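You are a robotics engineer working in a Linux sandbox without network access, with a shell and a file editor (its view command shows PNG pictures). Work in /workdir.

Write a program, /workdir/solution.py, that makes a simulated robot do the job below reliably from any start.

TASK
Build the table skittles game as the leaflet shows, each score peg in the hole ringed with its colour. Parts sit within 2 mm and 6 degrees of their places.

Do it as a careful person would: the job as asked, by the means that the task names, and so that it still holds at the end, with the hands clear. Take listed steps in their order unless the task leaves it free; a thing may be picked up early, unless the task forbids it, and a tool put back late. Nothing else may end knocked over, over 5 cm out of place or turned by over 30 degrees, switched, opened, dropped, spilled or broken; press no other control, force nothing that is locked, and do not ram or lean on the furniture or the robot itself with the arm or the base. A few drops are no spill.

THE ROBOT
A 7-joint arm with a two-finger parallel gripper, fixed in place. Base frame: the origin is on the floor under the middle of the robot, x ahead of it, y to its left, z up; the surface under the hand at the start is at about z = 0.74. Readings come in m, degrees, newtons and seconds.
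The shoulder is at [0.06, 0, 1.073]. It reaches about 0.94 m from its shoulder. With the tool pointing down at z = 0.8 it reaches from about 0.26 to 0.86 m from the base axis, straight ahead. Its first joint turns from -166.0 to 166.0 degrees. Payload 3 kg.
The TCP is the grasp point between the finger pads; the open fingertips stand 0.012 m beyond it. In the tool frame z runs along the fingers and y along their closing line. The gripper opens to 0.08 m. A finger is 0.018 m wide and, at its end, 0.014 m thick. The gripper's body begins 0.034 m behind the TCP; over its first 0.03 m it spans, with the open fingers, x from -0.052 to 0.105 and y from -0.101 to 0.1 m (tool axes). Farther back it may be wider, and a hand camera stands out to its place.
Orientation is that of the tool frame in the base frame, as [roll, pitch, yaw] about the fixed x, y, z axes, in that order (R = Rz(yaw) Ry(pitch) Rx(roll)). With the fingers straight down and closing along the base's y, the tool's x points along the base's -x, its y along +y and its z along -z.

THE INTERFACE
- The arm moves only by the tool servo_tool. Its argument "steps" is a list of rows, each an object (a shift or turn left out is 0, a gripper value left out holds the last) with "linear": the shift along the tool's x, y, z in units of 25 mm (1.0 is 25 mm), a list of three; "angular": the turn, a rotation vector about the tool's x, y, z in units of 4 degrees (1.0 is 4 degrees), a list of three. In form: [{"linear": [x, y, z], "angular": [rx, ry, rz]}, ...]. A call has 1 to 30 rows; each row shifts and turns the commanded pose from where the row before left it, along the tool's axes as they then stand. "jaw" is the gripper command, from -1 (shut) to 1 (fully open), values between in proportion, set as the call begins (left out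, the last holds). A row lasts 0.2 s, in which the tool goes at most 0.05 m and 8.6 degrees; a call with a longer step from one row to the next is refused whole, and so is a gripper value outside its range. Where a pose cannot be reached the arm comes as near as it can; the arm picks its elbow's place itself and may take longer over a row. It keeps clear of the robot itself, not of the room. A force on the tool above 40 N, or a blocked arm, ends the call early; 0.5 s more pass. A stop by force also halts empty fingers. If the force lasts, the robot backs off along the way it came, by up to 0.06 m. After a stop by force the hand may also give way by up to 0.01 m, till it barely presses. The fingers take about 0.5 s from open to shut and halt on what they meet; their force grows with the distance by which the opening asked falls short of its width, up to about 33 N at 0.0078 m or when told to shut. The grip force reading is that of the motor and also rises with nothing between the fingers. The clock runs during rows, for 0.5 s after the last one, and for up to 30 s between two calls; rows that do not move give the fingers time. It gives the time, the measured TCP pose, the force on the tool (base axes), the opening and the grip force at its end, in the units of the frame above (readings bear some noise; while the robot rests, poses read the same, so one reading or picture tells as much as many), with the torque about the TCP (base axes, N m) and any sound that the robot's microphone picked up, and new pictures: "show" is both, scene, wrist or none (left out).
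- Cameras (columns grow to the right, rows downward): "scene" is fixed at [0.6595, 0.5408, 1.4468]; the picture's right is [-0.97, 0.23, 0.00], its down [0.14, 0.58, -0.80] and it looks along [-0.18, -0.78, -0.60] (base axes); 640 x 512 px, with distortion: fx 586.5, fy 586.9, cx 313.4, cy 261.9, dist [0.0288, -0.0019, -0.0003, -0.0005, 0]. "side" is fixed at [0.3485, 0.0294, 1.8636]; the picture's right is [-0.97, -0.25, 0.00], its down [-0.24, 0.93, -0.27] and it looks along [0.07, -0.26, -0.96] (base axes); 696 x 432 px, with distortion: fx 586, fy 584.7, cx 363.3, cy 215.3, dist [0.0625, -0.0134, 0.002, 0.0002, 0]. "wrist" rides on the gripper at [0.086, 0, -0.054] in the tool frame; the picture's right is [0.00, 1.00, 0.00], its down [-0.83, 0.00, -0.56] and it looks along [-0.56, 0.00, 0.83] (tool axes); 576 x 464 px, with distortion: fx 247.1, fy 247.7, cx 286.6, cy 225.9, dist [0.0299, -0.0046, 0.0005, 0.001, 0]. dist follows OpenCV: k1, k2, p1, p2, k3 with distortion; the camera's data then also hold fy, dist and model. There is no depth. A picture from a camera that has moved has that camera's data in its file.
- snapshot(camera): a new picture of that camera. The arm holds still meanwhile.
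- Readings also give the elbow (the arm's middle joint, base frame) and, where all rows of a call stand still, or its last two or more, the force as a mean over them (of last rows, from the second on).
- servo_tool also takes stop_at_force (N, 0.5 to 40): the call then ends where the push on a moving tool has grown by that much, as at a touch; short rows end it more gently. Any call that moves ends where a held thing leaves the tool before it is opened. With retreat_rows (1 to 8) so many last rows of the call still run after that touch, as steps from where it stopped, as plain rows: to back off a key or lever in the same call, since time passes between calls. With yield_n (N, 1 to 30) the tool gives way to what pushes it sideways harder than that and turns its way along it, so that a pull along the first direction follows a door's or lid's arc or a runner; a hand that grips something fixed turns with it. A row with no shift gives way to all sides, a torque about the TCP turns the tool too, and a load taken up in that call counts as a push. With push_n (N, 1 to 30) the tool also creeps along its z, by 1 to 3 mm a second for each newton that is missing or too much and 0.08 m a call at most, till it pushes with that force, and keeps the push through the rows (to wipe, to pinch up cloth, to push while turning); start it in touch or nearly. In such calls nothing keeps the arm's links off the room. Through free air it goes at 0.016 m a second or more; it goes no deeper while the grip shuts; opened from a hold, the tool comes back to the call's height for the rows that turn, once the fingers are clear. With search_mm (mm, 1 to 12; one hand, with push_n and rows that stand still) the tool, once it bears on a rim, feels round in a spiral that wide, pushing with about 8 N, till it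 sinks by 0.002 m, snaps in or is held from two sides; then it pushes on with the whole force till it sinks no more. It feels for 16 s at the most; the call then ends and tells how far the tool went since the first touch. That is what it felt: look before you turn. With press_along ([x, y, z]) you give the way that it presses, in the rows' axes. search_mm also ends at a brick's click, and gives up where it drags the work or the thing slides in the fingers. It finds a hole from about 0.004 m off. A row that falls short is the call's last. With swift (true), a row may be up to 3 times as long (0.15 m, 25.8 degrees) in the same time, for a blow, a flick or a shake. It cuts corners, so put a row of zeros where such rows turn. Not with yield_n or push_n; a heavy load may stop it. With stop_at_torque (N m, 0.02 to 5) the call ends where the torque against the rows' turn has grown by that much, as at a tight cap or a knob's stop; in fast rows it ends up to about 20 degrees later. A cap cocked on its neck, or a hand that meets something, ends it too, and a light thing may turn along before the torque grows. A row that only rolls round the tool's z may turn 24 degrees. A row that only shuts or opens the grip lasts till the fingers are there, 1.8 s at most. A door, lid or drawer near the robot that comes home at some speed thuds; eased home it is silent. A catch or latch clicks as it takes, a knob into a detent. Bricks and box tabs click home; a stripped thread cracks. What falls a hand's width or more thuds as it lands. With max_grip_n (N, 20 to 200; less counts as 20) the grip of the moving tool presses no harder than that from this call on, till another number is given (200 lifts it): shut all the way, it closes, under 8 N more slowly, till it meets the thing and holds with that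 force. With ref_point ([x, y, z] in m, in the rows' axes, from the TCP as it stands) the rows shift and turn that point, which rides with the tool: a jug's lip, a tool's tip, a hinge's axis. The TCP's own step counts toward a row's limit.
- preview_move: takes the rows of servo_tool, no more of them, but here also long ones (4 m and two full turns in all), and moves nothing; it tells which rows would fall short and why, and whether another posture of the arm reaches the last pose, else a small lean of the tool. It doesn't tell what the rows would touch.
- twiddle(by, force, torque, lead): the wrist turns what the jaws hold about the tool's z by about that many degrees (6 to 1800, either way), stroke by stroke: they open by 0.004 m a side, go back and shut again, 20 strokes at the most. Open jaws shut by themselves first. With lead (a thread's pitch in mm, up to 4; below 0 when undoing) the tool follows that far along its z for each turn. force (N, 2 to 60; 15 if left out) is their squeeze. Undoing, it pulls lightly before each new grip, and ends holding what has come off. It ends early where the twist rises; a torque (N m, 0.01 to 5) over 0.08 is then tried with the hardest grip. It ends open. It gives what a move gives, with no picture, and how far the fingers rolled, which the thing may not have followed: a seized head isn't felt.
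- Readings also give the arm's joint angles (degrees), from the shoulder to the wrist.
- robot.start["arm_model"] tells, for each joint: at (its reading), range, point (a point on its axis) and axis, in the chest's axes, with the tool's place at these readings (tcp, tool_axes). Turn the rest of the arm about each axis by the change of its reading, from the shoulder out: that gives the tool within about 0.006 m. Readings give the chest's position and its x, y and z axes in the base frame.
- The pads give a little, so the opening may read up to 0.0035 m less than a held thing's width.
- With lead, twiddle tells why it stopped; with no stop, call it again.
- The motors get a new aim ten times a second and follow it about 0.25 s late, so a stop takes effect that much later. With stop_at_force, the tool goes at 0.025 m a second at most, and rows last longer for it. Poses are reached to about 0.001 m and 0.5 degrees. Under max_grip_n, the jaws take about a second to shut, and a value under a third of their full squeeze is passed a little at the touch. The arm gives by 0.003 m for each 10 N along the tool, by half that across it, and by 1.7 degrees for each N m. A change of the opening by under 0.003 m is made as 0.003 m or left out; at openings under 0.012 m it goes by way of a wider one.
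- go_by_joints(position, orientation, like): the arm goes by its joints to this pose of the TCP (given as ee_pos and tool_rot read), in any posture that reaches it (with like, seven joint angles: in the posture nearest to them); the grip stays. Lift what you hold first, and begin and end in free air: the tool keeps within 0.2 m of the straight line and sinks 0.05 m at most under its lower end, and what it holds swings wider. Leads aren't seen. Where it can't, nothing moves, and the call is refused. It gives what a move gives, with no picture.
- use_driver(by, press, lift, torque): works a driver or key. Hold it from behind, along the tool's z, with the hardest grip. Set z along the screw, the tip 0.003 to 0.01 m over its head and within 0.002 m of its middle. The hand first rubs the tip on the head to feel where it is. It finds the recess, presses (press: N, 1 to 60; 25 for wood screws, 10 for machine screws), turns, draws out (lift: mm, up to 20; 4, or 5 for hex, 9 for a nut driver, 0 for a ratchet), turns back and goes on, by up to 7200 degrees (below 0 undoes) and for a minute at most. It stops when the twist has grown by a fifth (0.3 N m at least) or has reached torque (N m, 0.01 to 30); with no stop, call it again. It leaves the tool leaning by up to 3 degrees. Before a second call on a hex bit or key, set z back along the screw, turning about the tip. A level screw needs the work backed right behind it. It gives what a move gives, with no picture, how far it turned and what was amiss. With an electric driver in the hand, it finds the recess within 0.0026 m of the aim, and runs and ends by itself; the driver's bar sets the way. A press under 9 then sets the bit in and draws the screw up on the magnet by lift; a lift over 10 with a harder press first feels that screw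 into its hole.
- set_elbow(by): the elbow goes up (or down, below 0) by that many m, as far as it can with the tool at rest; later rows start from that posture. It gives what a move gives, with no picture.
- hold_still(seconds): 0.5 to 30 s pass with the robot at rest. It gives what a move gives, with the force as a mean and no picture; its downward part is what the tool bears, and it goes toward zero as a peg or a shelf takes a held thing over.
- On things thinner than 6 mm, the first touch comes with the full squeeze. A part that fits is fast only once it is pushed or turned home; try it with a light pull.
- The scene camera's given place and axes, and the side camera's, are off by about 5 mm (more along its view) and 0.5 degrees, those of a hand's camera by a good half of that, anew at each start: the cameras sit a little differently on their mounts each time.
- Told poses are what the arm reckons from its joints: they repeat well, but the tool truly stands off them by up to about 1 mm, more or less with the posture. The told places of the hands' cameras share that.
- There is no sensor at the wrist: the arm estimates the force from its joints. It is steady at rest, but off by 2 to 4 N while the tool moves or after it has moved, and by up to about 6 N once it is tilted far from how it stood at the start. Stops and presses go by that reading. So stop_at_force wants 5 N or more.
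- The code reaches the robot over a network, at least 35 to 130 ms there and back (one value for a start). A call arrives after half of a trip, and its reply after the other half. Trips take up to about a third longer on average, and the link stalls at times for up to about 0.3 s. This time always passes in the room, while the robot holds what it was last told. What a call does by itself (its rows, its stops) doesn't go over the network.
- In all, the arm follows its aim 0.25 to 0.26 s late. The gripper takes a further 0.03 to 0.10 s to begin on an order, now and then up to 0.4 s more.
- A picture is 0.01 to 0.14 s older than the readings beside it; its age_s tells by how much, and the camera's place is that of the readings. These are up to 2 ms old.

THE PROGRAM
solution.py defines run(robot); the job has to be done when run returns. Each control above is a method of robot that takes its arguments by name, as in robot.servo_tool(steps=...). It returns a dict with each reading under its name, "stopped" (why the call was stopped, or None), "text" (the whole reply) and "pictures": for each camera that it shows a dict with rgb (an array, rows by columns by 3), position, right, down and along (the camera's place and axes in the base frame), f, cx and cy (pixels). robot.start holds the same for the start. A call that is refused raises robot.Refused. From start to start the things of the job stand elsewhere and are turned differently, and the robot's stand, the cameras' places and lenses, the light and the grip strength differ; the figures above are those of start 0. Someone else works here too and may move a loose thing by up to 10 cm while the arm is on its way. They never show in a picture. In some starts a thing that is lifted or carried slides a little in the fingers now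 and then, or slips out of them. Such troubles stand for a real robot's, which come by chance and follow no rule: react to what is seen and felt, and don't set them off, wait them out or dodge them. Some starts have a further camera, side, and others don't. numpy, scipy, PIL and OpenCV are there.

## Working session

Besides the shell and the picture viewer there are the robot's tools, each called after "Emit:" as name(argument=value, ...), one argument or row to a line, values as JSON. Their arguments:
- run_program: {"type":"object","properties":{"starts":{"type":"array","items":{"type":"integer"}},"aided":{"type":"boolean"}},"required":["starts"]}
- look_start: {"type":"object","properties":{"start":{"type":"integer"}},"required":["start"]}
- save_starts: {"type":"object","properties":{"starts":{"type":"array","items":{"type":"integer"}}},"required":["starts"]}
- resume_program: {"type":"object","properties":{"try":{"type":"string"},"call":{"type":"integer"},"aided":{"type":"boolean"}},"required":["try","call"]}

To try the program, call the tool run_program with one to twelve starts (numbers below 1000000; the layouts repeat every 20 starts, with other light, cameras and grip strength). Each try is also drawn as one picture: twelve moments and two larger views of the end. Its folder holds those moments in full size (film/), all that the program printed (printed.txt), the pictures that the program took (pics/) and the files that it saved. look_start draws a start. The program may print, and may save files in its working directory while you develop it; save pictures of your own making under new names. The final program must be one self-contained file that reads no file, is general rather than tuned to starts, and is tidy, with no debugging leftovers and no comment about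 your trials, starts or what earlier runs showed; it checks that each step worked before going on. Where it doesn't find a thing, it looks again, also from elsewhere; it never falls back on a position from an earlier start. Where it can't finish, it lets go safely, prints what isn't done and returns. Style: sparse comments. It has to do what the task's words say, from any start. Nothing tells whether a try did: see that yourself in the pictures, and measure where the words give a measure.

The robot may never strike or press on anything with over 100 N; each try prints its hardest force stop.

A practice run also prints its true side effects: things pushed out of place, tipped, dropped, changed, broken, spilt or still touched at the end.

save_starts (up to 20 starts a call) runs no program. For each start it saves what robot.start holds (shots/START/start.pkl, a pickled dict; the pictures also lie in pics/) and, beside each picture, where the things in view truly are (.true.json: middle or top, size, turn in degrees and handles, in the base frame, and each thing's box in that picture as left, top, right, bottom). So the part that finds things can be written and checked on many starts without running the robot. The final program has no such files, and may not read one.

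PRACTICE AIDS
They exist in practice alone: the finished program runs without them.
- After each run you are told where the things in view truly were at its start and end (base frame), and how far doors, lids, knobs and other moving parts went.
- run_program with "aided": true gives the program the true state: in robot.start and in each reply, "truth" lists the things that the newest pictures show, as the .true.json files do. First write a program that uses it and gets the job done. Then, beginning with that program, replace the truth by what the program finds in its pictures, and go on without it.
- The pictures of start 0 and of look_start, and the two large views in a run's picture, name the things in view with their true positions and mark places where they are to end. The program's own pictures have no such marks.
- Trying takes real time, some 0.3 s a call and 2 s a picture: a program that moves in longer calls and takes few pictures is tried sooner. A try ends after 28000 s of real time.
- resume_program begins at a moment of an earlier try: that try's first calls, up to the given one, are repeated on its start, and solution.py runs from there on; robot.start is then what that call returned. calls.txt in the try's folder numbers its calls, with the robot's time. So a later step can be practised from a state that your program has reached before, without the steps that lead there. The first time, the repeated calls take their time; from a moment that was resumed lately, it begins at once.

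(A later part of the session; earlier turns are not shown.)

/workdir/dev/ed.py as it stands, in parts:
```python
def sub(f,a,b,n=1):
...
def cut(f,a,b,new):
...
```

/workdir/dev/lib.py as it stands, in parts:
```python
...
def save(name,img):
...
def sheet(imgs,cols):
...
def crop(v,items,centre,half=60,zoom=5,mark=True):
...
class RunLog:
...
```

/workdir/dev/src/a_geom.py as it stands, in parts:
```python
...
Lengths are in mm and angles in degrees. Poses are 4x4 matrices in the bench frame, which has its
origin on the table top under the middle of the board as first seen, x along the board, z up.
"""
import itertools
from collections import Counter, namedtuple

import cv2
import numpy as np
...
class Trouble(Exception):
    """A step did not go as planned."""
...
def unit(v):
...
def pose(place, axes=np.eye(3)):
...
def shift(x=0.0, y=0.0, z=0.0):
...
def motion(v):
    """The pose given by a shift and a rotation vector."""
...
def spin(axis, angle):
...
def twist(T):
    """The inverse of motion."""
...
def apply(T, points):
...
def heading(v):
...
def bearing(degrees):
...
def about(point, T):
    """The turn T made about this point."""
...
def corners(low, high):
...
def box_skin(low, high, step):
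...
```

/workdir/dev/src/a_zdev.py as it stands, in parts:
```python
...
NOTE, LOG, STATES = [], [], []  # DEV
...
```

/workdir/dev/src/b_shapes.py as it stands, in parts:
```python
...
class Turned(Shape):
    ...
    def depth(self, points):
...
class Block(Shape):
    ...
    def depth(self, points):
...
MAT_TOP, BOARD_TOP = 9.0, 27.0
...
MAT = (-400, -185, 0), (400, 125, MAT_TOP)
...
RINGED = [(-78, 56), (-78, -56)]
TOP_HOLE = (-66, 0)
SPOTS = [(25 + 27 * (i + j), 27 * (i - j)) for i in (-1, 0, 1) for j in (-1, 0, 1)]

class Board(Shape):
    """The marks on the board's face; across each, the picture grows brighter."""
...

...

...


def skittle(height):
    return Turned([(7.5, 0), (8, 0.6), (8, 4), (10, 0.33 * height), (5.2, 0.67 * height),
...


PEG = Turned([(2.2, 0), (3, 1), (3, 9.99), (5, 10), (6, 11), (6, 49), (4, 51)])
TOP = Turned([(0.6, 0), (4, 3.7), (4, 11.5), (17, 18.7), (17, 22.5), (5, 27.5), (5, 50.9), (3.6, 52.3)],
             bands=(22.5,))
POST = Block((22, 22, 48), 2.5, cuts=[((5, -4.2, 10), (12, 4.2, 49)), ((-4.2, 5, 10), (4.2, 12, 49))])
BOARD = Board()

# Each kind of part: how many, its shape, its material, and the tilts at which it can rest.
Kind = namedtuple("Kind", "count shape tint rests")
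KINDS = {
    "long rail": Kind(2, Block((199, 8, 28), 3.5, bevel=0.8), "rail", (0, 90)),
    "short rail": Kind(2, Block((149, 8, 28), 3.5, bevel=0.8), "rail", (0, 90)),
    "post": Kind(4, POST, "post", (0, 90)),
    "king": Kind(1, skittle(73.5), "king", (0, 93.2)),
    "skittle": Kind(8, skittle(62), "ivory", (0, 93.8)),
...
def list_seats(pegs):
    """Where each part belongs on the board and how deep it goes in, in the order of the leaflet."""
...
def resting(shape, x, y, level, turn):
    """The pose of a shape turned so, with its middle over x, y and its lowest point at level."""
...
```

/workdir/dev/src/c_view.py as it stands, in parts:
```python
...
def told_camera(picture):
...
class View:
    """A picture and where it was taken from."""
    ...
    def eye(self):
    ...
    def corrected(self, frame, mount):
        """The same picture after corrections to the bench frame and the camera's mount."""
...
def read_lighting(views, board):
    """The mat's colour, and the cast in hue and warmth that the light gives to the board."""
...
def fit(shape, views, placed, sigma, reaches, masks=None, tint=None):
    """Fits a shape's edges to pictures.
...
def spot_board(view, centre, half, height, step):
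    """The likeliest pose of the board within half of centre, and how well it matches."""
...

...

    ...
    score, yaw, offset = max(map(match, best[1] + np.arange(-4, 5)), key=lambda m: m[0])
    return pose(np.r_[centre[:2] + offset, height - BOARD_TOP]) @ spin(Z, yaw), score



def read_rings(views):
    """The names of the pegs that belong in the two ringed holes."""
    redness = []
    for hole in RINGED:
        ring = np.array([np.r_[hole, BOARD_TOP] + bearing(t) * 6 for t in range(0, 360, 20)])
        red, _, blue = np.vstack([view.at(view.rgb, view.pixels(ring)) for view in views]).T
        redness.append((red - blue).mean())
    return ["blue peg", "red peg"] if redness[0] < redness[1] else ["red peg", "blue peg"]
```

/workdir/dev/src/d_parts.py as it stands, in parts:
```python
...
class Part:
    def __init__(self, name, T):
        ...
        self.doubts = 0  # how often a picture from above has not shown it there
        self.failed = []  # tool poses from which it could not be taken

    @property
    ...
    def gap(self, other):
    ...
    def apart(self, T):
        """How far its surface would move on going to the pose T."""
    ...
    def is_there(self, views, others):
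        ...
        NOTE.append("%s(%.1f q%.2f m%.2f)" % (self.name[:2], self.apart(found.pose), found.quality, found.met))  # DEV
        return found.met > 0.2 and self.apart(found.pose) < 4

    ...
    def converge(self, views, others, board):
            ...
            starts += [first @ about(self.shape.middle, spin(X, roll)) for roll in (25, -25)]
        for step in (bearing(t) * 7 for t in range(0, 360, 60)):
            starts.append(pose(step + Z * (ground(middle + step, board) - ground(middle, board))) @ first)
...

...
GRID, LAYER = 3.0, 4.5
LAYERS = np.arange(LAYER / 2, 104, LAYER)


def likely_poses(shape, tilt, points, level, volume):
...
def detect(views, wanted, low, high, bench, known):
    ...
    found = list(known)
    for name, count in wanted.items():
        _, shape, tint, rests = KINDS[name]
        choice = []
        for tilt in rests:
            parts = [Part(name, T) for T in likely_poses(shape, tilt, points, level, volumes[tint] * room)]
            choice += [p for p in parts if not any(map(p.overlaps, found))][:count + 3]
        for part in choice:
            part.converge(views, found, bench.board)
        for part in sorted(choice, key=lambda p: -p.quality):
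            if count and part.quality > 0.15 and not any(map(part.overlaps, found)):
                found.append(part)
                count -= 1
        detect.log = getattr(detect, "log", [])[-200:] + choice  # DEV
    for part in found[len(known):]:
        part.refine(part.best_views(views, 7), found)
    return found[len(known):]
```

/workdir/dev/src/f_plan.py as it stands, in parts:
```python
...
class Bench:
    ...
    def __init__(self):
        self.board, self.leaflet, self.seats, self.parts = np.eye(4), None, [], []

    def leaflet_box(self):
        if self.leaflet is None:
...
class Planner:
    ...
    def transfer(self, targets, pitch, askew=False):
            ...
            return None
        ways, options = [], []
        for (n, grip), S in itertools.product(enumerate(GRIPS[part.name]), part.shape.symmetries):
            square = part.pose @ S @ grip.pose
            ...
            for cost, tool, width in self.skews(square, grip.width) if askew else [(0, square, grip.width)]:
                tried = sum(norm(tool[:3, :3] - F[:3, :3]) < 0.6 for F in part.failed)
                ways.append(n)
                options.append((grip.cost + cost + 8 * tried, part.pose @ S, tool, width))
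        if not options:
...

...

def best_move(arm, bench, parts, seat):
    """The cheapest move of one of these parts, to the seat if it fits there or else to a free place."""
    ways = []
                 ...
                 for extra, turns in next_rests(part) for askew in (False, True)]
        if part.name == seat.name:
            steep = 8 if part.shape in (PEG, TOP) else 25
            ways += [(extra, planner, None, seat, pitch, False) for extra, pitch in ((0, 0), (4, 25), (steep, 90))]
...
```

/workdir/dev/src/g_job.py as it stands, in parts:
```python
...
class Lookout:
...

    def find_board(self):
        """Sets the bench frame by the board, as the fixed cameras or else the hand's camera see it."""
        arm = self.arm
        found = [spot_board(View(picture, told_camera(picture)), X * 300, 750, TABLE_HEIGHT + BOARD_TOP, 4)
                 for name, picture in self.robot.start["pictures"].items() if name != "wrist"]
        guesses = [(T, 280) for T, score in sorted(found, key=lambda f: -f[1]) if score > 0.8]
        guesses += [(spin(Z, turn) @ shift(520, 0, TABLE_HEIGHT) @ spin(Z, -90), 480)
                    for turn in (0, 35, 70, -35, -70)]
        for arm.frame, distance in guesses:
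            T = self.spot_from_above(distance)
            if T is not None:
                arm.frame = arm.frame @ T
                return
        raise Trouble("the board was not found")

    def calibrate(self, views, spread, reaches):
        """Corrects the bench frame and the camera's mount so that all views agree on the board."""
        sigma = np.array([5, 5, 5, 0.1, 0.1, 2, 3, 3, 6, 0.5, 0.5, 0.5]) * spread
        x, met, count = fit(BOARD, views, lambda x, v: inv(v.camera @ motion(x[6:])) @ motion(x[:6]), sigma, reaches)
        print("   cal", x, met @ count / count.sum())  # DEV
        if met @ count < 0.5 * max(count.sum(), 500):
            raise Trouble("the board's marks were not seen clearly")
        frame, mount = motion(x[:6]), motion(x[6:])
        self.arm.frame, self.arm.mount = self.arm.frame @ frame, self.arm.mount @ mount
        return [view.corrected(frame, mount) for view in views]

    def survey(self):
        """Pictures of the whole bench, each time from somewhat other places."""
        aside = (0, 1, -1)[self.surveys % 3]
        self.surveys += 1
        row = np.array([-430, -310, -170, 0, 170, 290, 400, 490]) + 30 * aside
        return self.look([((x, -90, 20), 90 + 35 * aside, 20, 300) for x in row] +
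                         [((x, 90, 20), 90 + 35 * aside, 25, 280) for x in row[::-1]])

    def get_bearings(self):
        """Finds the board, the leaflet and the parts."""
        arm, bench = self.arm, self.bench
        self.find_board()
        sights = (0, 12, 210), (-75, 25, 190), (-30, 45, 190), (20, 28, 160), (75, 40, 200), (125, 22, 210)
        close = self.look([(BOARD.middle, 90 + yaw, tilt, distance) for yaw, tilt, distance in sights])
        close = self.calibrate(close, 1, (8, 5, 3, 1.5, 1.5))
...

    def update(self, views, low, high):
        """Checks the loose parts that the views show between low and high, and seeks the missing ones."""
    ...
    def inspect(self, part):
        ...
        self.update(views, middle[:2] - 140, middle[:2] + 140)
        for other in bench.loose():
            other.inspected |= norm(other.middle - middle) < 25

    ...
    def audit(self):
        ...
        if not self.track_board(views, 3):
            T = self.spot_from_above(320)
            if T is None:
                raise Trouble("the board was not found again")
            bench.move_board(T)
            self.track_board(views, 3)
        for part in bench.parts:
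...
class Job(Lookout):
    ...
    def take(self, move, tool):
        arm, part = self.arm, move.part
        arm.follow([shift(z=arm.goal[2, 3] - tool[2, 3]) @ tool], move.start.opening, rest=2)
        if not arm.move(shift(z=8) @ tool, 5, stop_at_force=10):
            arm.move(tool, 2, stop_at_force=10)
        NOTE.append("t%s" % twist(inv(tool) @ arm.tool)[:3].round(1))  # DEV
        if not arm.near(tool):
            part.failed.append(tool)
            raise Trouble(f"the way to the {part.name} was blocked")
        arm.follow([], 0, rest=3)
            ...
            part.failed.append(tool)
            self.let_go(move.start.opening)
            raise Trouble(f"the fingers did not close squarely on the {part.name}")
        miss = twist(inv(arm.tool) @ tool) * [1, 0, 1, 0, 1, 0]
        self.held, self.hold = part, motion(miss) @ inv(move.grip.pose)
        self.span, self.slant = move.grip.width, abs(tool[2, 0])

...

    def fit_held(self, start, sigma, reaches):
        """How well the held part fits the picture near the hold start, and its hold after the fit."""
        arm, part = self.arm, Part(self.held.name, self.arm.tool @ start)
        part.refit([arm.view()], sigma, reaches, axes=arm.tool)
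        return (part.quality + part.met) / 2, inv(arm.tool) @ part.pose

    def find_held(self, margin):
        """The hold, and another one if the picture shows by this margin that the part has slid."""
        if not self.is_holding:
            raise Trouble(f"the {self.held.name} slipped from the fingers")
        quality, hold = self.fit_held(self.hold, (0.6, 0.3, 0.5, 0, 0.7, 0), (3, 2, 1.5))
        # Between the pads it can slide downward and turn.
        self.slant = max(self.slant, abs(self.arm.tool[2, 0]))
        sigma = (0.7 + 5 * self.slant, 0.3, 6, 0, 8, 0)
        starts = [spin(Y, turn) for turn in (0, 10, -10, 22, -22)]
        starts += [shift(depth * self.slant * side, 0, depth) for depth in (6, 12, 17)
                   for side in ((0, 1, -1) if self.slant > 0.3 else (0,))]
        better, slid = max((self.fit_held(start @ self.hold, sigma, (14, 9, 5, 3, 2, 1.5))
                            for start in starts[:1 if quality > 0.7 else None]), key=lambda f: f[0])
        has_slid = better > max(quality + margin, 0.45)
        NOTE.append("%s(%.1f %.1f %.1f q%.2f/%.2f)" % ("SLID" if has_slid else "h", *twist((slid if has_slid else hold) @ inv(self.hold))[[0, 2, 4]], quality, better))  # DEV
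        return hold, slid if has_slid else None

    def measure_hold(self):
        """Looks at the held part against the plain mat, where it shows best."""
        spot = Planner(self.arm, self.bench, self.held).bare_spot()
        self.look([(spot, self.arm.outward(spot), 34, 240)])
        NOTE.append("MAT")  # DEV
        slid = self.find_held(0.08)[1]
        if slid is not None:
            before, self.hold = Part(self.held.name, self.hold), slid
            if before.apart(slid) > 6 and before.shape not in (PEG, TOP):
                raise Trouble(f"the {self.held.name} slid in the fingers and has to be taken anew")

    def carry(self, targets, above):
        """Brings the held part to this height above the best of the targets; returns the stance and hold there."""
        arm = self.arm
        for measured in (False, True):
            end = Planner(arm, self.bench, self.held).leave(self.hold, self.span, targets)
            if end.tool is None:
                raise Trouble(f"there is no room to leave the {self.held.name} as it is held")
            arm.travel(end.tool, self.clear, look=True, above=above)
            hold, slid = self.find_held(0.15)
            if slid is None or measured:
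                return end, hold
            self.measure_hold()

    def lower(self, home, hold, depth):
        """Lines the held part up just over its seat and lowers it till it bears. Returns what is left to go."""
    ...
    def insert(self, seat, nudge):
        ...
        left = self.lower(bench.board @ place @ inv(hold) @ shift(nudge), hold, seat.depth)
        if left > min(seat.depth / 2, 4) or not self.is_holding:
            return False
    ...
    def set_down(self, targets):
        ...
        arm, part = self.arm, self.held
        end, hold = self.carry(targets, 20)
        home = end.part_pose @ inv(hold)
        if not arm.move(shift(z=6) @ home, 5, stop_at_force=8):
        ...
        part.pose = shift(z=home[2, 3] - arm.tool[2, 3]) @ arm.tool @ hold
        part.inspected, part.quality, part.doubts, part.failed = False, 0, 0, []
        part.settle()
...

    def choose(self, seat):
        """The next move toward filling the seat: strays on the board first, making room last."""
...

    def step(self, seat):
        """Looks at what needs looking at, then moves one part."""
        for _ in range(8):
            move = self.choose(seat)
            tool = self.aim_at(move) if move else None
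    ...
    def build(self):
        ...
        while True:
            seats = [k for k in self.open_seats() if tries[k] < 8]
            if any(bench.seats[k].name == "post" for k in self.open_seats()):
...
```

```bash
cd /workdir; cp -r dev/src dev/src_old6; cat dev/ed.py; cat > /tmp/e1.py <<'E'
exec(open('/workdir/dev/ed.py').read())
cut('b_shapes.py','class Board(Shape):','def skittle(height):','''class Marks(Shape):
    """Edges on a level face, each a point and the direction in which the picture grows brighter there."""

    def __init__(self, marks):
        self.points, self.across = np.array(marks, float).transpose(1, 0, 2)

    def outline(self, eye):
        tangent = np.cross(Z, self.across)
        across = unit(np.cross(tangent, eye - self.points))
        return self.points, across, np.zeros(len(across), bool)


class Board(Marks):
    middle = np.array([0, 0, BOARD_TOP])
    low, high = np.array([-124, -99, MAT_TOP]), np.array([124, 99, BOARD_TOP])
    hulls = [corners(low, high)]
    skin = box_skin(low, high, 6)

    def __init__(self):
        discs = [(TOP_HOLE, 4.25, 14)] + [(spot, 8.65, 15) for spot in SPOTS]
        for x, y in RINGED:
            discs += [((x, y), 8.5, 24)] + [((x + 13 * i, y), 3.2, 10) for i in (1, 2, 3)]
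        marks = [(np.r_[c, BOARD_TOP] + bearing(t) * r, bearing(t))
                 for c, r, n in discs for t in np.linspace(0, 360, n, endpoint=False)]
        marks += [(np.r_[c, BOARD_TOP] + bearing(t) * 11.2 + bearing(t + 90) * s, bearing(t))
                  for c in SOCKETS for t in (0, 90, 180, 270) for s in np.linspace(-9, 9, 7)]
        super().__init__(marks)


''')
sub('b_shapes.py','BOARD = Board()\n','''BOARD = Board()
MAT_RIM = Marks([((x, MAT[k][1], MAT_TOP), out) for k, out in enumerate((-Y, Y)) for x in range(-380, 381, 8)] +
                [((MAT[k][0], y, MAT_TOP), out) for k, out in enumerate((-X, X)) for y in range(-165, 106, 4)])
''')
sub('a_geom.py','''origin on the table top under the middle of the board as first seen, x along the board, z up.''','''origin on the table top under the middle of the board's place on the mat, x along the mat, z up.''')
sub('c_view.py','''def read_rings(views):''','''def read_rings(views, board):''')
sub('c_view.py','''        ring = np.array([np.r_[hole, BOARD_TOP] + bearing(t) * 6 for t in range(0, 360, 20)])''','''        ring = apply(board, [np.r_[hole, BOARD_TOP] + bearing(t) * 6 for t in range(0, 360, 20)])''')
sub('c_view.py','''spin(Z, yaw), score



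def''','''spin(Z, yaw), score


def spot_mat(views):
    """The pose of the mat, which is thought to lie near the origin."""
    for place in sorted(itertools.product(range(-100, 101, 50), repeat=2), key=norm):
        def moved(x):
            return shift(*(place + x[:2])) @ spin(Z, x[2])

        x, met, count = fit(MAT_RIM, views, lambda x, v: v.inverse @ moved(x), (20, 20, 3), (30, 20, 12, 6, 3, 2))
        if met @ count > 0.55 * count.sum():
            return moved(x)
    return np.eye(4)


def''')
sub('d_parts.py','''        self.failed = []  # tool poses from which it could not be taken
''','')
sub('d_parts.py','found.met > 0.2 and','found.met > 0.43 and')
sub('f_plan.py','''        self.board, self.leaflet, self.seats, self.parts = np.eye(4), None, [], []
''','''        self.board, self.leaflet, self.seats, self.parts = np.eye(4), None, [], []
        self.tried = []  # the tool poses at which the hand has gone for a part
''')
sub('f_plan.py','''                tried = sum(norm(tool[:3, :3] - F[:3, :3]) < 0.6 for F in part.failed)
''','''                tried = sum(norm(tool[:3, :3] - T[:3, :3]) < 0.6 for T in before)
''')
sub('f_plan.py','''        ways, options = [], []
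        for (n, grip), S''','''        before = [T for T in self.bench.tried if part.shape.depth(apply(inv(part.pose), T[:3, 3])) > -10]
        ways, options = [], []
        for (n, grip), S''')
sub('f_plan.py','grip.cost + cost + 8 * tried','grip.cost + cost + 6 * tried')
sub('f_plan.py','''def best_move(arm, bench, parts, seat):
    """The cheapest move of one of these parts, to the seat if it fits there or else to a free place."""''','''def best_move(arm, bench, parts, seat=None):
    """The cheapest move of one of these parts, to the seat if it fits there or else to a free place."""''')
sub('f_plan.py','''        if part.name == seat.name:
''','''        if seat and part.name == seat.name and part.seat is None:
''')
open('/workdir/dev/src/f_plan.py','a').write('''

def blockers(arm, bench, strays):
    """The seated skittles and pegs that keep the hand from a part which has fallen among them."""
    standing = [p for p in bench.parts if p.seat is not None and p.shape.round]
    cleared = copy(bench)
    cleared.parts = [p for p in bench.parts if p not in standing]
    move = best_move(arm, cleared, strays) if standing else None
    if move is None:
        return []
    tool, opening = move.start.tool, move.start.opening
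    return [p for p in standing if hand_gap(apply(inv(tool), with_shadow(p.skin)), opening) < 3]
''')
sub('a_geom.py','from collections import Counter, namedtuple\n','from collections import Counter, namedtuple\nfrom copy import copy\n')
g='g_job.py'
cut(g,'    def find_board(self):','    def survey(self):','''    def find_board(self):
        """Sets the bench frame by the board, as the fixed cameras or else the hand's camera first see it."""
        arm = self.arm
        found = [spot_board(View(picture, told_camera(picture)), X * 300, 750, TABLE_HEIGHT + BOARD_TOP, 4)
                 for name, picture in self.robot.start["pictures"].items() if name != "wrist"]
        guesses = [(T, True) for T, score in sorted(found, key=lambda f: -f[1]) if score > 0.8]
        guesses += [(spin(Z, turn) @ shift(520, 0, TABLE_HEIGHT) @ spin(Z, -90), False)
                    for turn in (0, 35, 70, -35, -70)]
        for arm.frame, seen in guesses:
            T = self.spot_from_above(280 if seen else 480)
            if T is None:
                continue
            if seen and norm(T[:2, 3]) > 30:
                self.bench.board = T
            else:
                arm.frame = arm.frame @ T
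            return
        raise Trouble("the board was not found")

    def find_board_again(self):
        T = self.spot_from_above(320)
        T = self.spot_from_above(480) if T is None else T
        if T is None:
            raise Trouble("the board was not found again")
        self.bench.move_board(T)

    def correct(self, views, frame, mount=np.eye(4)):
        self.arm.frame, self.arm.mount = self.arm.frame @ frame, self.arm.mount @ mount
        return [view.corrected(frame, mount) for view in views]

    def calibrate(self, views, spread, reaches):
        """Corrects the bench frame and the camera's mount so that all views agree on the board."""
        board, sigma = self.bench.board, np.array([5, 5, 5, 0.1, 0.1, 2, 3, 3, 6, 0.5, 0.5, 0.5]) * spread
        x, met, count = fit(BOARD, views, lambda x, v: inv(v.camera @ motion(x[6:])) @ board @ motion(x[:6]),
                            sigma, reaches)
        print("   cal", x, met[count > 100].min(initial=1))  # DEV
        if met @ count < 250 or (met[count > 100] < 0.4).any():
            raise Trouble("the pictures do not agree on where the board is")
        return self.correct(views, board @ motion(x[:6]) @ inv(board), motion(x[6:]))

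''')
cut(g,'    def get_bearings(self):','    def update(self','''    def measure_bench(self):
        """Looks at the board from close by and then at the whole bench; returns those pictures."""
        bench = self.bench
        middle = apply(bench.board, BOARD.middle)
        sights = (0, 12, 210), (-75, 25, 190), (-30, 45, 190), (20, 28, 160), (75, 40, 200), (125, 22, 210)
        close = self.look([(middle, 90 + yaw, tilt, distance) for yaw, tilt, distance in sights])
        close = self.calibrate(close, 1, (8, 5, 3, 1.5, 1.5))
        bench.seats = list_seats(read_rings(close, bench.board))
        views = self.calibrate(close + self.survey(), 0.4, (3, 2, 1.5, 1.5))[len(close):]
        mat = spot_mat(views)
        bench.board = inv(mat) @ bench.board
        print("   mat", twist(mat), twist(bench.board))  # DEV
        return self.correct(views, mat)

    def get_bearings(self):
        """Finds the board, the leaflet and the parts."""
        arm, bench = self.arm, self.bench
        self.find_board()
        for _ in range(5):
            try:
                views = self.measure_bench()
                break
            except (Trouble, self.robot.Refused) as trouble:
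                print(f"Trouble: {trouble}.")
                self.find_board_again()
        else:
            raise Trouble("the bench could not be measured")
        arm.lighting = read_lighting(views, bench.board)
        for view in views:
            view.lighting = arm.lighting
        bench.leaflet = spot_leaflet(views)
        self.update(views, *WHOLE_BENCH)

''')
sub(g,'''            T = self.spot_from_above(320)
            if T is None:
                raise Trouble("the board was not found again")
            bench.move_board(T)
            self.track_board(views, 3)''','''            self.find_board_again()
            self.track_board(views, 3)''')
sub(g,'''        arm, part = self.arm, move.part
        arm.follow([shift(z=arm.goal[2, 3] - tool[2, 3]) @ tool], move.start.opening, rest=2)
''','''        arm, part = self.arm, move.part
        self.bench.tried.append(tool)
        arm.follow([shift(z=arm.goal[2, 3] - tool[2, 3]) @ tool], move.start.opening, rest=2)
''')
sub(g,'''            part.failed.append(tool)
            raise''','''            raise''')
sub(g,'''            part.failed.append(tool)
            self.let_go''','''            self.let_go''')
sub(g,'''        self.held, self.hold = part, motion(miss) @ inv(move.grip.pose)
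''','''        self.held, self.hold, part.seat = part, motion(miss) @ inv(move.grip.pose), None
''')
sub(g,'part.inspected, part.quality, part.doubts, part.failed = False, 0, 0, []','part.inspected, part.quality, part.doubts = False, 0, 0')
cut(g,'    def find_held(self, margin):','    def lower(self','''    def find_held(self, margin):
        """The hold, and the part as it is likelier held if the picture speaks by this margin for a slide."""
        if not self.is_holding:
            raise Trouble(f"the {self.held.name} slipped from the fingers")
        known = self.fit_held(self.hold, (0.6, 0.3, 0.5, 0, 0.7, 0), (3, 2, 1.5))
        # Between the pads it can slide downward and turn.
        self.slant = max(self.slant, abs(self.arm.tool[2, 0]))
        sigma = (0.7 + 5 * self.slant, 0.3, 6, 0, 8, 0)
        starts = [spin(Y, turn) for turn in (0, 10, -10, 22, -22)]
        starts += [shift(depth * self.slant * side, 0, depth) for depth in (6, 12, 17)
                   for side in ((0, 1, -1) if self.slant > 0.3 else (0,))]
        slid = max((self.fit_held(start @ self.hold, sigma, (14, 9, 5, 3, 2, 1.5))
                    for start in starts[:1 if known.quality > 0.7 else None]), key=lambda p: p.quality)
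        has_slid = slid.quality > known.quality + margin or known.quality < 0.35
        NOTE.append("%s(%.1f %.1f %.1f q%.2f/%.2f)" % ("SLID" if has_slid else "h", *twist((slid if has_slid else known).pose @ inv(self.hold))[[0, 2, 4]], known.quality, slid.quality))  # DEV
        return known.pose, slid if has_slid else None

    def measure_hold(self):
        """Looks at the held part against the plain mat, where it shows best."""
        spot = Planner(self.arm, self.bench, self.held).bare_spot()
        self.look([(spot, self.arm.outward(spot), 34, 240)])
        NOTE.append("MAT")  # DEV
        slid = self.find_held(0.08)[1]
        if slid:
            before, self.hold = self.hold, slid.pose
            # A peg or the top cannot stand on the mat, so it is kept if it is plain how it hangs.
            if slid.apart(before) > 6 and (slid.shape not in (PEG, TOP) or slid.quality < 0.6):
                raise Trouble(f"the {slid.name} slid in the fingers and has to be taken anew")

    def carry(self, targets, above):
        """Brings the held part to this height above the best of the targets; returns the stance and hold there."""
        arm, checked = self.arm, []
        while True:
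            end = Planner(arm, self.bench, self.held).leave(self.hold, self.span, targets)
            if end.tool is None:
                raise Trouble(f"there is no room to leave the {self.held.name} as it is held")
            arm.travel(end.tool, self.clear, look=True, above=above)
            hold, slid = self.find_held(0.15)
            if not slid or len(checked) == 2 or any(slid.apart(T) < 5 for T in checked):
                return end, hold
            checked.append(slid.pose)
            self.measure_hold()

''')
cut(g,'    def fit_held(self','    def find_held','''    def fit_held(self, start, sigma, reaches):
        """The held part with its pose in the tool frame, as fitted to the picture from the hold start."""
        arm, part = self.arm, Part(self.held.name, self.arm.tool @ start)
        part.refit([arm.view()], sigma, reaches, axes=arm.tool)
        part.pose, part.quality = inv(arm.tool) @ part.pose, (part.quality + part.met) / 2
        return part

''')
sub(g,'if left > min(seat.depth / 2, 4) or not self.is_holding:','if not -6.5 < left < min(seat.depth / 2, 4) or not self.is_holding:')
sub(g,'''        end, hold = self.carry(targets, 20)
''','''        end, hold = self.carry(targets + [(cost + 5, shift(z=2.5) @ T) for cost, T in targets], 20)
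''')
cut(g,'    def choose(self, seat):','    def step(self','''    def candidates(self, name):
        """Groups of parts to move: strays on the board, what bars them, parts of this kind, their neighbours."""
        bench = self.bench
        strays = [p for p in bench.loose() if bench.on_board(p)]
        yield strays
        yield blockers(self.arm, bench, strays)
        mine = [p for p in bench.loose() if p.name == name]
        yield mine
        yield [p for p in bench.loose() if any(p.gap(other) < 45 for other in mine if other is not p)]

    def choose(self, seat):
        """The next move toward filling the seat, or None if a closer look had to come first."""
        bench = self.bench
        for parts in self.candidates(seat.name):
            move = best_move(self.arm, bench, parts, seat)
            unsure = [p for p in ([move.part] if move else parts) if not p.inspected and (not move or p.is_tricky)]
            if unsure:
                return self.inspect(unsure[0])
            if move:
                return move
        for part in bench.loose():
            move = Planner(self.arm, bench, part).drag() if part.name == seat.name else None
            if move:
                return move
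        raise Trouble(f"no {seat.name} can be taken")

''')
sub(g,'move = self.choose(seat)','move = self.choose(self.bench.seats[seat])')
sub(g,'''        for other in bench.loose():
            other.inspected |=''','''        for other in bench.parts:
            other.inspected |=''')
sub(g,'tries[k] < 8]','tries[k] < 10]')
E
python3 /tmp/e1.py && dev/mk.sh; grep -n "failed" dev/src/*.py
```

```text
def sub(f,a,b,n=1):
    f='/workdir/dev/src/'+f
    s=open(f).read(); assert a in s,(f,a); open(f,'w').write(s.replace(a,b) if n==0 else s.replace(a,b,n))
def cut(f,a,b,new):
    f='/workdir/dev/src/'+f
    s=open(f).read(); i=s.index(a); j=s.index(b,i) if b else len(s); open(f,'w').write(s[:i]+new+s[j:])
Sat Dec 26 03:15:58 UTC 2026
```

```bash
cd /workdir; cat > dev/t_a.py <<'E'
exec(open('/workdir/dev/lib.py').read())
R=RunLog('029_start45');arm=R.arm();b=R.bench(650);vs=[R.view(c) for c in (644,646,648,650)]
L=Job.__new__(Job);L.bench=b;L.arm=arm
for p in b.parts:
    if p.seat is not None and not p.is_there(vs,b.parts): print('out',p.name,p.middle);p.seat=None
L.update(vs,(-200,-200),(200,200))
print([(p.name,p.middle.round(),round(p.tilt),round(p.quality,2),round(p.met,2)) for p in b.loose()],b.missing())
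print([(p.middle.round(),round(p.tilt),round(p.quality,2)) for p in detect.log])
save('a',sheet([crop(v,[(p.shape,p.pose) for p in b.loose()],[0,0,40],110,3) for v in vs],2))
s=b.loose();t=time.time();m=best_move(arm,b,s,b.seats[9]);print(m and (m.part.middle,m.grip.pitch,m.cost),time.time()-t)
print([(p.name,p.middle.round()) for p in blockers(arm,b,s)],time.time()-t)
E
python3 dev/t_a.py
```

```text
out skittle [-1.92 27.24 55.  ]
out skittle [-28.96   0.28  55.  ]
   gone skittle [-1.92 27.24 55.  ] 0.21212017951092874
   gone skittle [-28.96   0.28  55.  ] 0.23119468311930724
   found [('skittle', array([-0., 38., 35.]), 99, np.float64(0.36)), ('skittle', array([-29.,  -1.,  58.]), 0, np.float64(0.22))] {}
[('skittle', array([-0., 38., 35.]), 99, np.float64(0.36), np.float64(0.44)), ('skittle', array([-29.,  -1.,  58.]), 0, np.float64(0.22), np.float64(0.33))] Counter()
[(array([-29.,  -1.,  58.]), 0, np.float64(0.22)), (array([ 35., -90.,  56.]), 2, np.float64(0.06)), (array([22., 57., 59.]), 5, np.float64(0.26)), (array([117., -45.,  57.]), 0, np.float64(0.1)), (array([-5., 45., 58.]), 2, np.float64(0.25)), (array([-18.,  12.,  36.]), 96, np.float64(0.24)), (array([90.,  7., 36.]), 94, np.float64(0.1)), (array([20., 64., 36.]), 93, np.float64(0.19)), (array([-0., 38., 35.]), 99, np.float64(0.36)), (array([-32., -56.,  34.]), 93, np.float64(0.17))]
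(array([-28.57,  -1.24,  58.  ]), 0, np.float64(0.07096774193548372)) 0.14967846870422363
[('skittle', array([ -2., -27.,  55.]))] 2.3047385215759277
```

View /workdir/v/a.png

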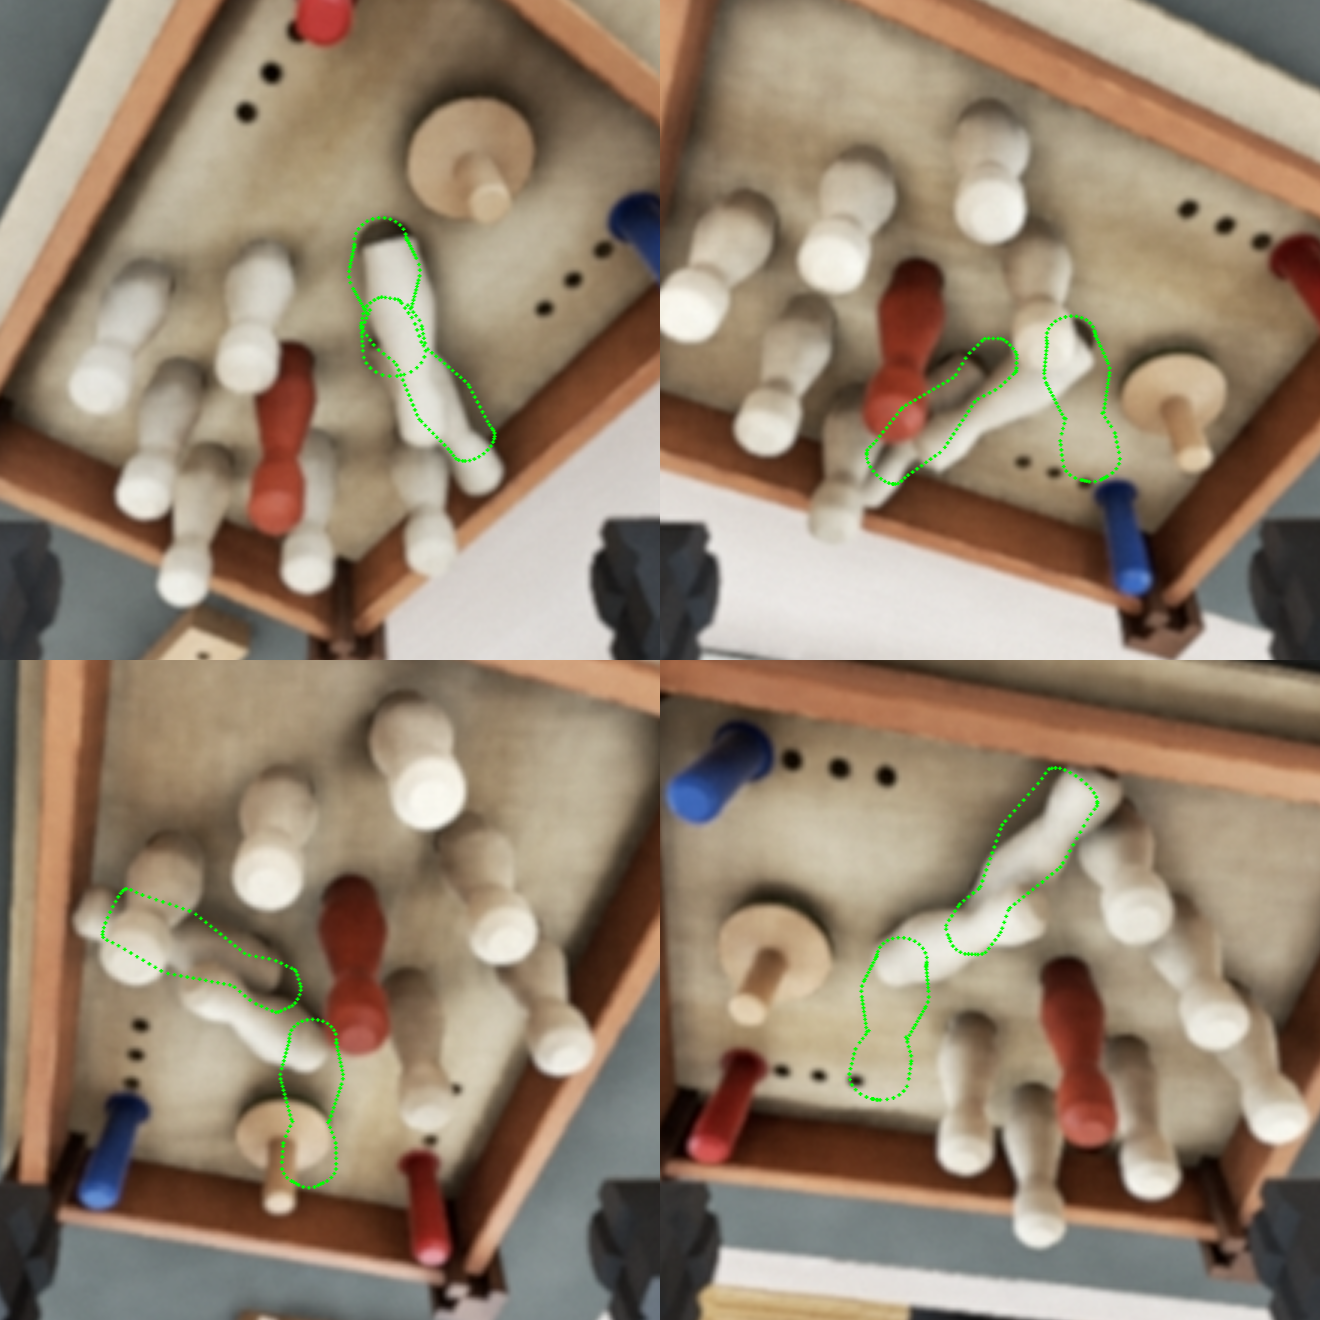

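```bash
cd /workdir; cat > /tmp/e1.py <<'E'
exec(open('/workdir/dev/ed.py').read())
cut('d_parts.py','''    for name, count in wanted.items():
        _, shape, tint, rests = KINDS[name]''','''    for part in found[len(known):]:''','''    for name, count in wanted.items():
        _, shape, tint, rests = KINDS[name]
        choice = []
        # What is not plainly found at rest may lean on something.
        for tilts, enough in ((rests, 0.45), (rests[:0] + LEANS, 0.2)):
            for tilt in tilts:
                parts = [Part(name, T) for T in likely_poses(shape, tilt, points, level, volumes[tint] * room)]
                for part in [p for p in parts if not any(map(p.overlaps, found))][:count + 3]:
                    part.converge(views, found, bench.board)
                    choice.append(part)
            for part in sorted(choice, key=lambda p: -p.quality):
                if count and part.quality > enough and not any(map(part.overlaps, found)):
                    found.append(part)
                    count -= 1
            if not count:
                break
        detect.log = getattr(detect, "log", [])[-200:] + choice  # DEV
''')
sub('d_parts.py','rests[:0] + LEANS','LEANS')
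sub('d_parts.py','LAYERS = np.arange(LAYER / 2, 104, LAYER)\n','LAYERS = np.arange(LAYER / 2, 104, LAYER)\nLEANS = 30, 50, 65, 80, 110\n')
E
python3 /tmp/e1.py; sed -i 's/^print(\[(p.middle.round(),round(p.tilt),round(p.quality,2)) for p in detect.log\])/print([(p.middle.round().tolist(),round(p.tilt),round(float(p.quality),2)) for p in sorted(detect.log,key=lambda p:-p.quality)[:8]])/' dev/t_a.py; time python3 dev/t_a.py
```

```text
out skittle [-1.92 27.24 55.  ]
out skittle [-28.96   0.28  55.  ]
   gone skittle [-1.92 27.24 55.  ] 0.21212017951092874
   gone skittle [-28.96   0.28  55.  ] 0.23119468311930724
   found [('skittle', array([-13.,  20.,  45.]), 64, np.float64(0.65)), ('skittle', array([-0., 38., 36.]), 98, np.float64(0.39))] {}
[('skittle', array([-13.,  20.,  45.]), 64, np.float64(0.65), np.float64(0.8)), ('skittle', array([-0., 38., 36.]), 98, np.float64(0.39), np.float64(0.47))] Counter()
[([-13.0, 20.0, 45.0], 64, 0.65), ([-0.0, 38.0, 36.0], 98, 0.39), ([-15.0, 25.0, 40.0], 78, 0.38), ([-13.0, 20.0, 44.0], 112, 0.36), ([-16.0, 2.0, 54.0], 29, 0.29), ([-11.0, 13.0, 52.0], 44, 0.28), ([-1.0, 44.0, 52.0], 48, 0.27), ([2.0, 36.0, 49.0], 65, 0.26)]
None 5.558806896209717
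[] 10.868999481201172
real	0m25.510s
user	0m25.571s
sys	0m0.152s
```

View /workdir/v/a.png

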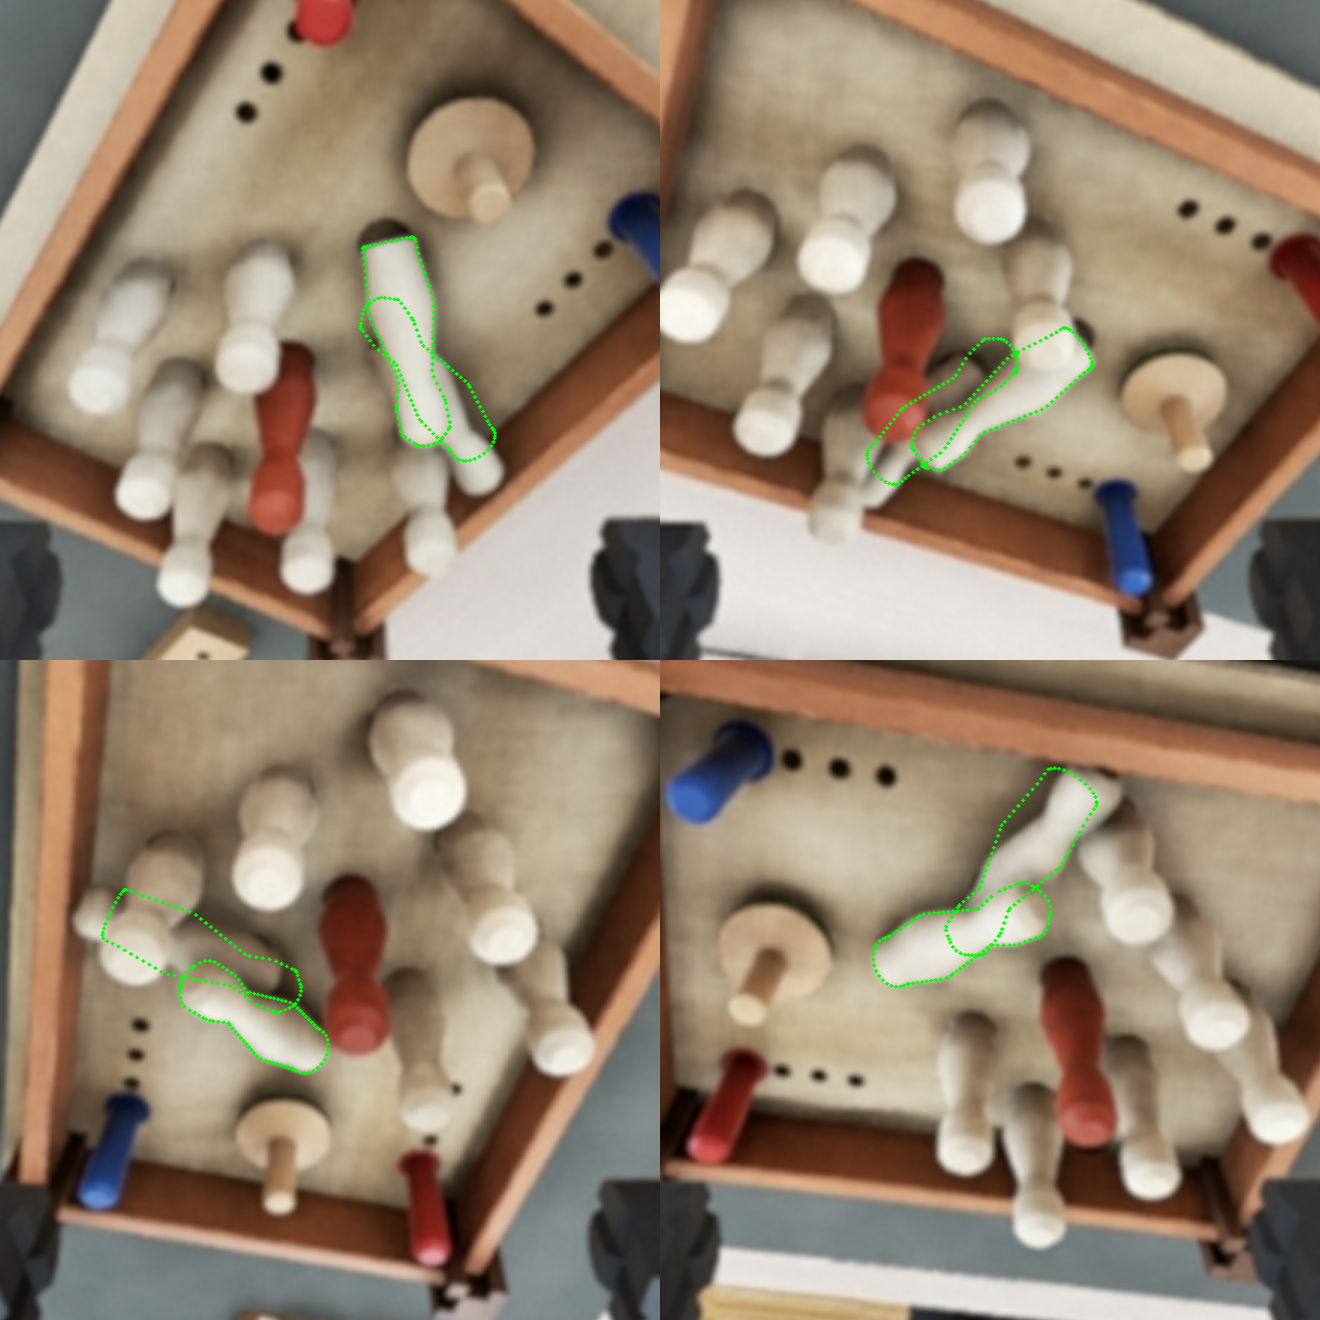

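```bash
cd /workdir; cat > /tmp/e1.py <<'E'
exec(open('/workdir/dev/ed.py').read())
sub('d_parts.py','''        for step in (bearing(t) * 7 for t in range(0, 360, 60)):''','''        if self.shape.round and 75 < self.tilt < 105:
            starts += [about(middle, spin(Z, turn)) @ first @ shift(z=along)
                       for turn, along in ((180, 0), (180, 12), (180, -12), (0, 12), (0, -12))]
        for step in (bearing(t) * 7 for t in range(0, 360, 60)):''')
E
python3 /tmp/e1.py; cat >> dev/t_a.py <<'E'
for p in s:
    pl=Planner(arm,b,p);print(p.middle,pl.is_covered(p.pose))
E
time python3 dev/t_a.py
```

```text
out skittle [-1.92 27.24 55.  ]
out skittle [-28.96   0.28  55.  ]
   gone skittle [-1.92 27.24 55.  ] 0.21212017951092874
   gone skittle [-28.96   0.28  55.  ] 0.23119468311930724
   found [('skittle', array([-13.,  20.,  45.]), 64, np.float64(0.65)), ('skittle', array([-0., 38., 36.]), 98, np.float64(0.39))] {}
[('skittle', array([-13.,  20.,  45.]), 64, np.float64(0.65), np.float64(0.8)), ('skittle', array([-0., 38., 36.]), 98, np.float64(0.39), np.float64(0.47))] Counter()
[([-13.0, 20.0, 45.0], 64, 0.65), ([-0.0, 38.0, 36.0], 98, 0.39), ([-15.0, 25.0, 40.0], 78, 0.38), ([-13.0, 20.0, 44.0], 112, 0.36), ([-16.0, 2.0, 54.0], 29, 0.29), ([-5.0, 9.0, 38.0], 96, 0.28), ([-11.0, 13.0, 52.0], 44, 0.28), ([-1.0, 44.0, 52.0], 48, 0.27)]
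None 6.330031633377075
[] 12.639489650726318
[-12.53  20.07  45.17] True
[-0.23 38.09 35.65] True
real	0m28.313s
user	0m28.424s
sys	0m0.097s
```

View /workdir/v/a.png

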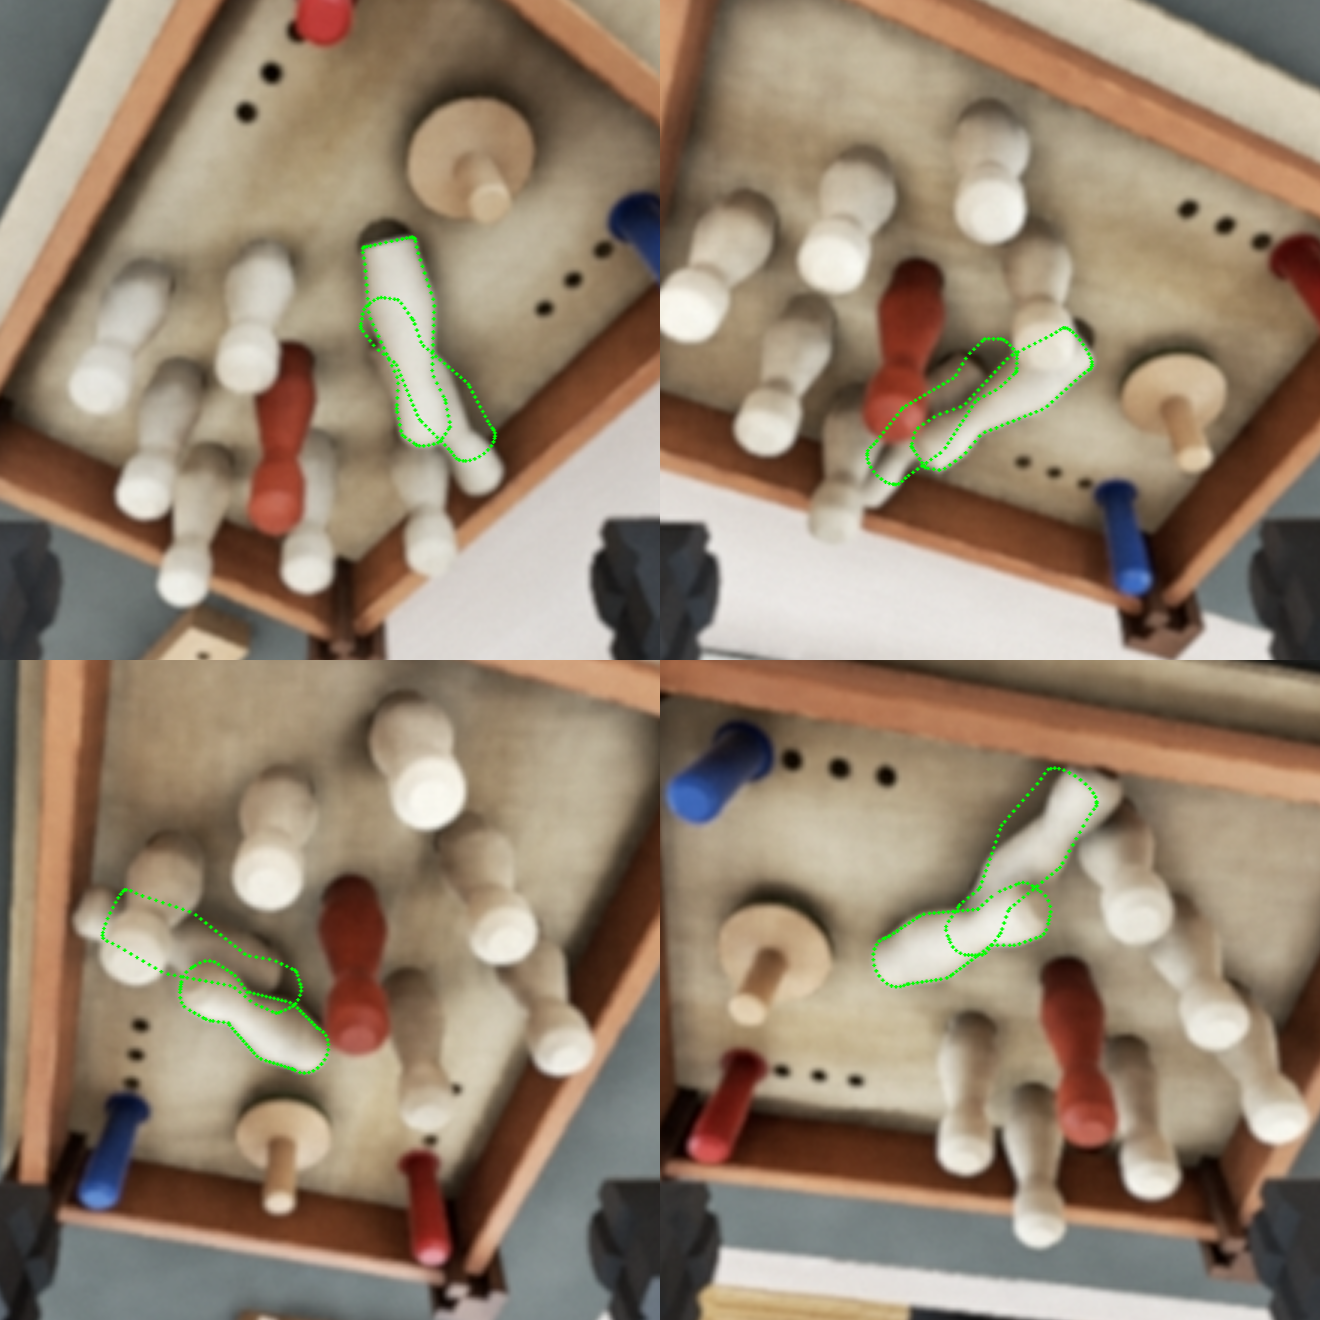

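```bash
cd /workdir; cat > dev/t_b.py <<'E'
exec(open('/workdir/dev/lib.py').read())
R=RunLog('029_start45');arm=R.arm();b=R.bench(650);vs=[R.view(c) for c in (644,646,648,650)]
b.parts=[p for p in b.parts if min(norm(p.middle[:2]-c) for c in ([-2,27],[-29,0]))>5]
S=KINDS['skittle'].shape
up=Part('skittle',resting(S,-13,20,27,spin(Z,140)@spin(X,64)));up.converge(vs,b.parts,b.board);print(up.middle,up.quality)
for others in (b.parts,b.parts+[up]):
  for y in (38,44,50,56):
    p=Part('skittle',resting(S,2,y,27,spin(Z,165)@spin(X,90)));p.refit(vs,(5, 5, 2.5, 4, 4, 5), (5, 3, 2), others);print(y,p.middle,p.tilt,heading(p.pose[:3,2]),p.quality,p.met)
save('a',sheet([crop(v,[(p.shape,p.pose)],[0,40,40],55,3) for v in vs],4))
E
python3 dev/t_b.py
```

```text
[-12.57  20.05  45.14] 0.6591895703991815
38 [ 2.23 39.42 37.92] 88.56071644003005 72.2420874107572 0.25450661793625856 0.32551644624524445
44 [ 4.6  45.53 37.81] 87.49445267056564 72.05174503414698 0.33519082287873464 0.42442091588993913
50 [ 4.83 48.56 40.09] 84.09239684476177 71.99896833373037 0.31144747116707777 0.4008989990078027
56 [ 2.92 57.56 34.28] 90.8845458214969 75.12416898363699 0.23305843277657456 0.3117613715091016
38 [ 1.25 39.28 36.95] 88.98034038219552 71.99878399948172 0.2929025437685696 0.3685104786739662
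44 [ 4.49 45.46 38.17] 86.80879676023862 72.46062548628063 0.3403767438655425 0.43740740146442636
50 [ 5.04 48.9  40.86] 84.39620334785872 71.24854398901792 0.30472558368192093 0.39569726317940285
56 [ 4.71 57.87 36.03] 91.52737250174339 76.11103759917121 0.25471508855705394 0.3572983465175554
```

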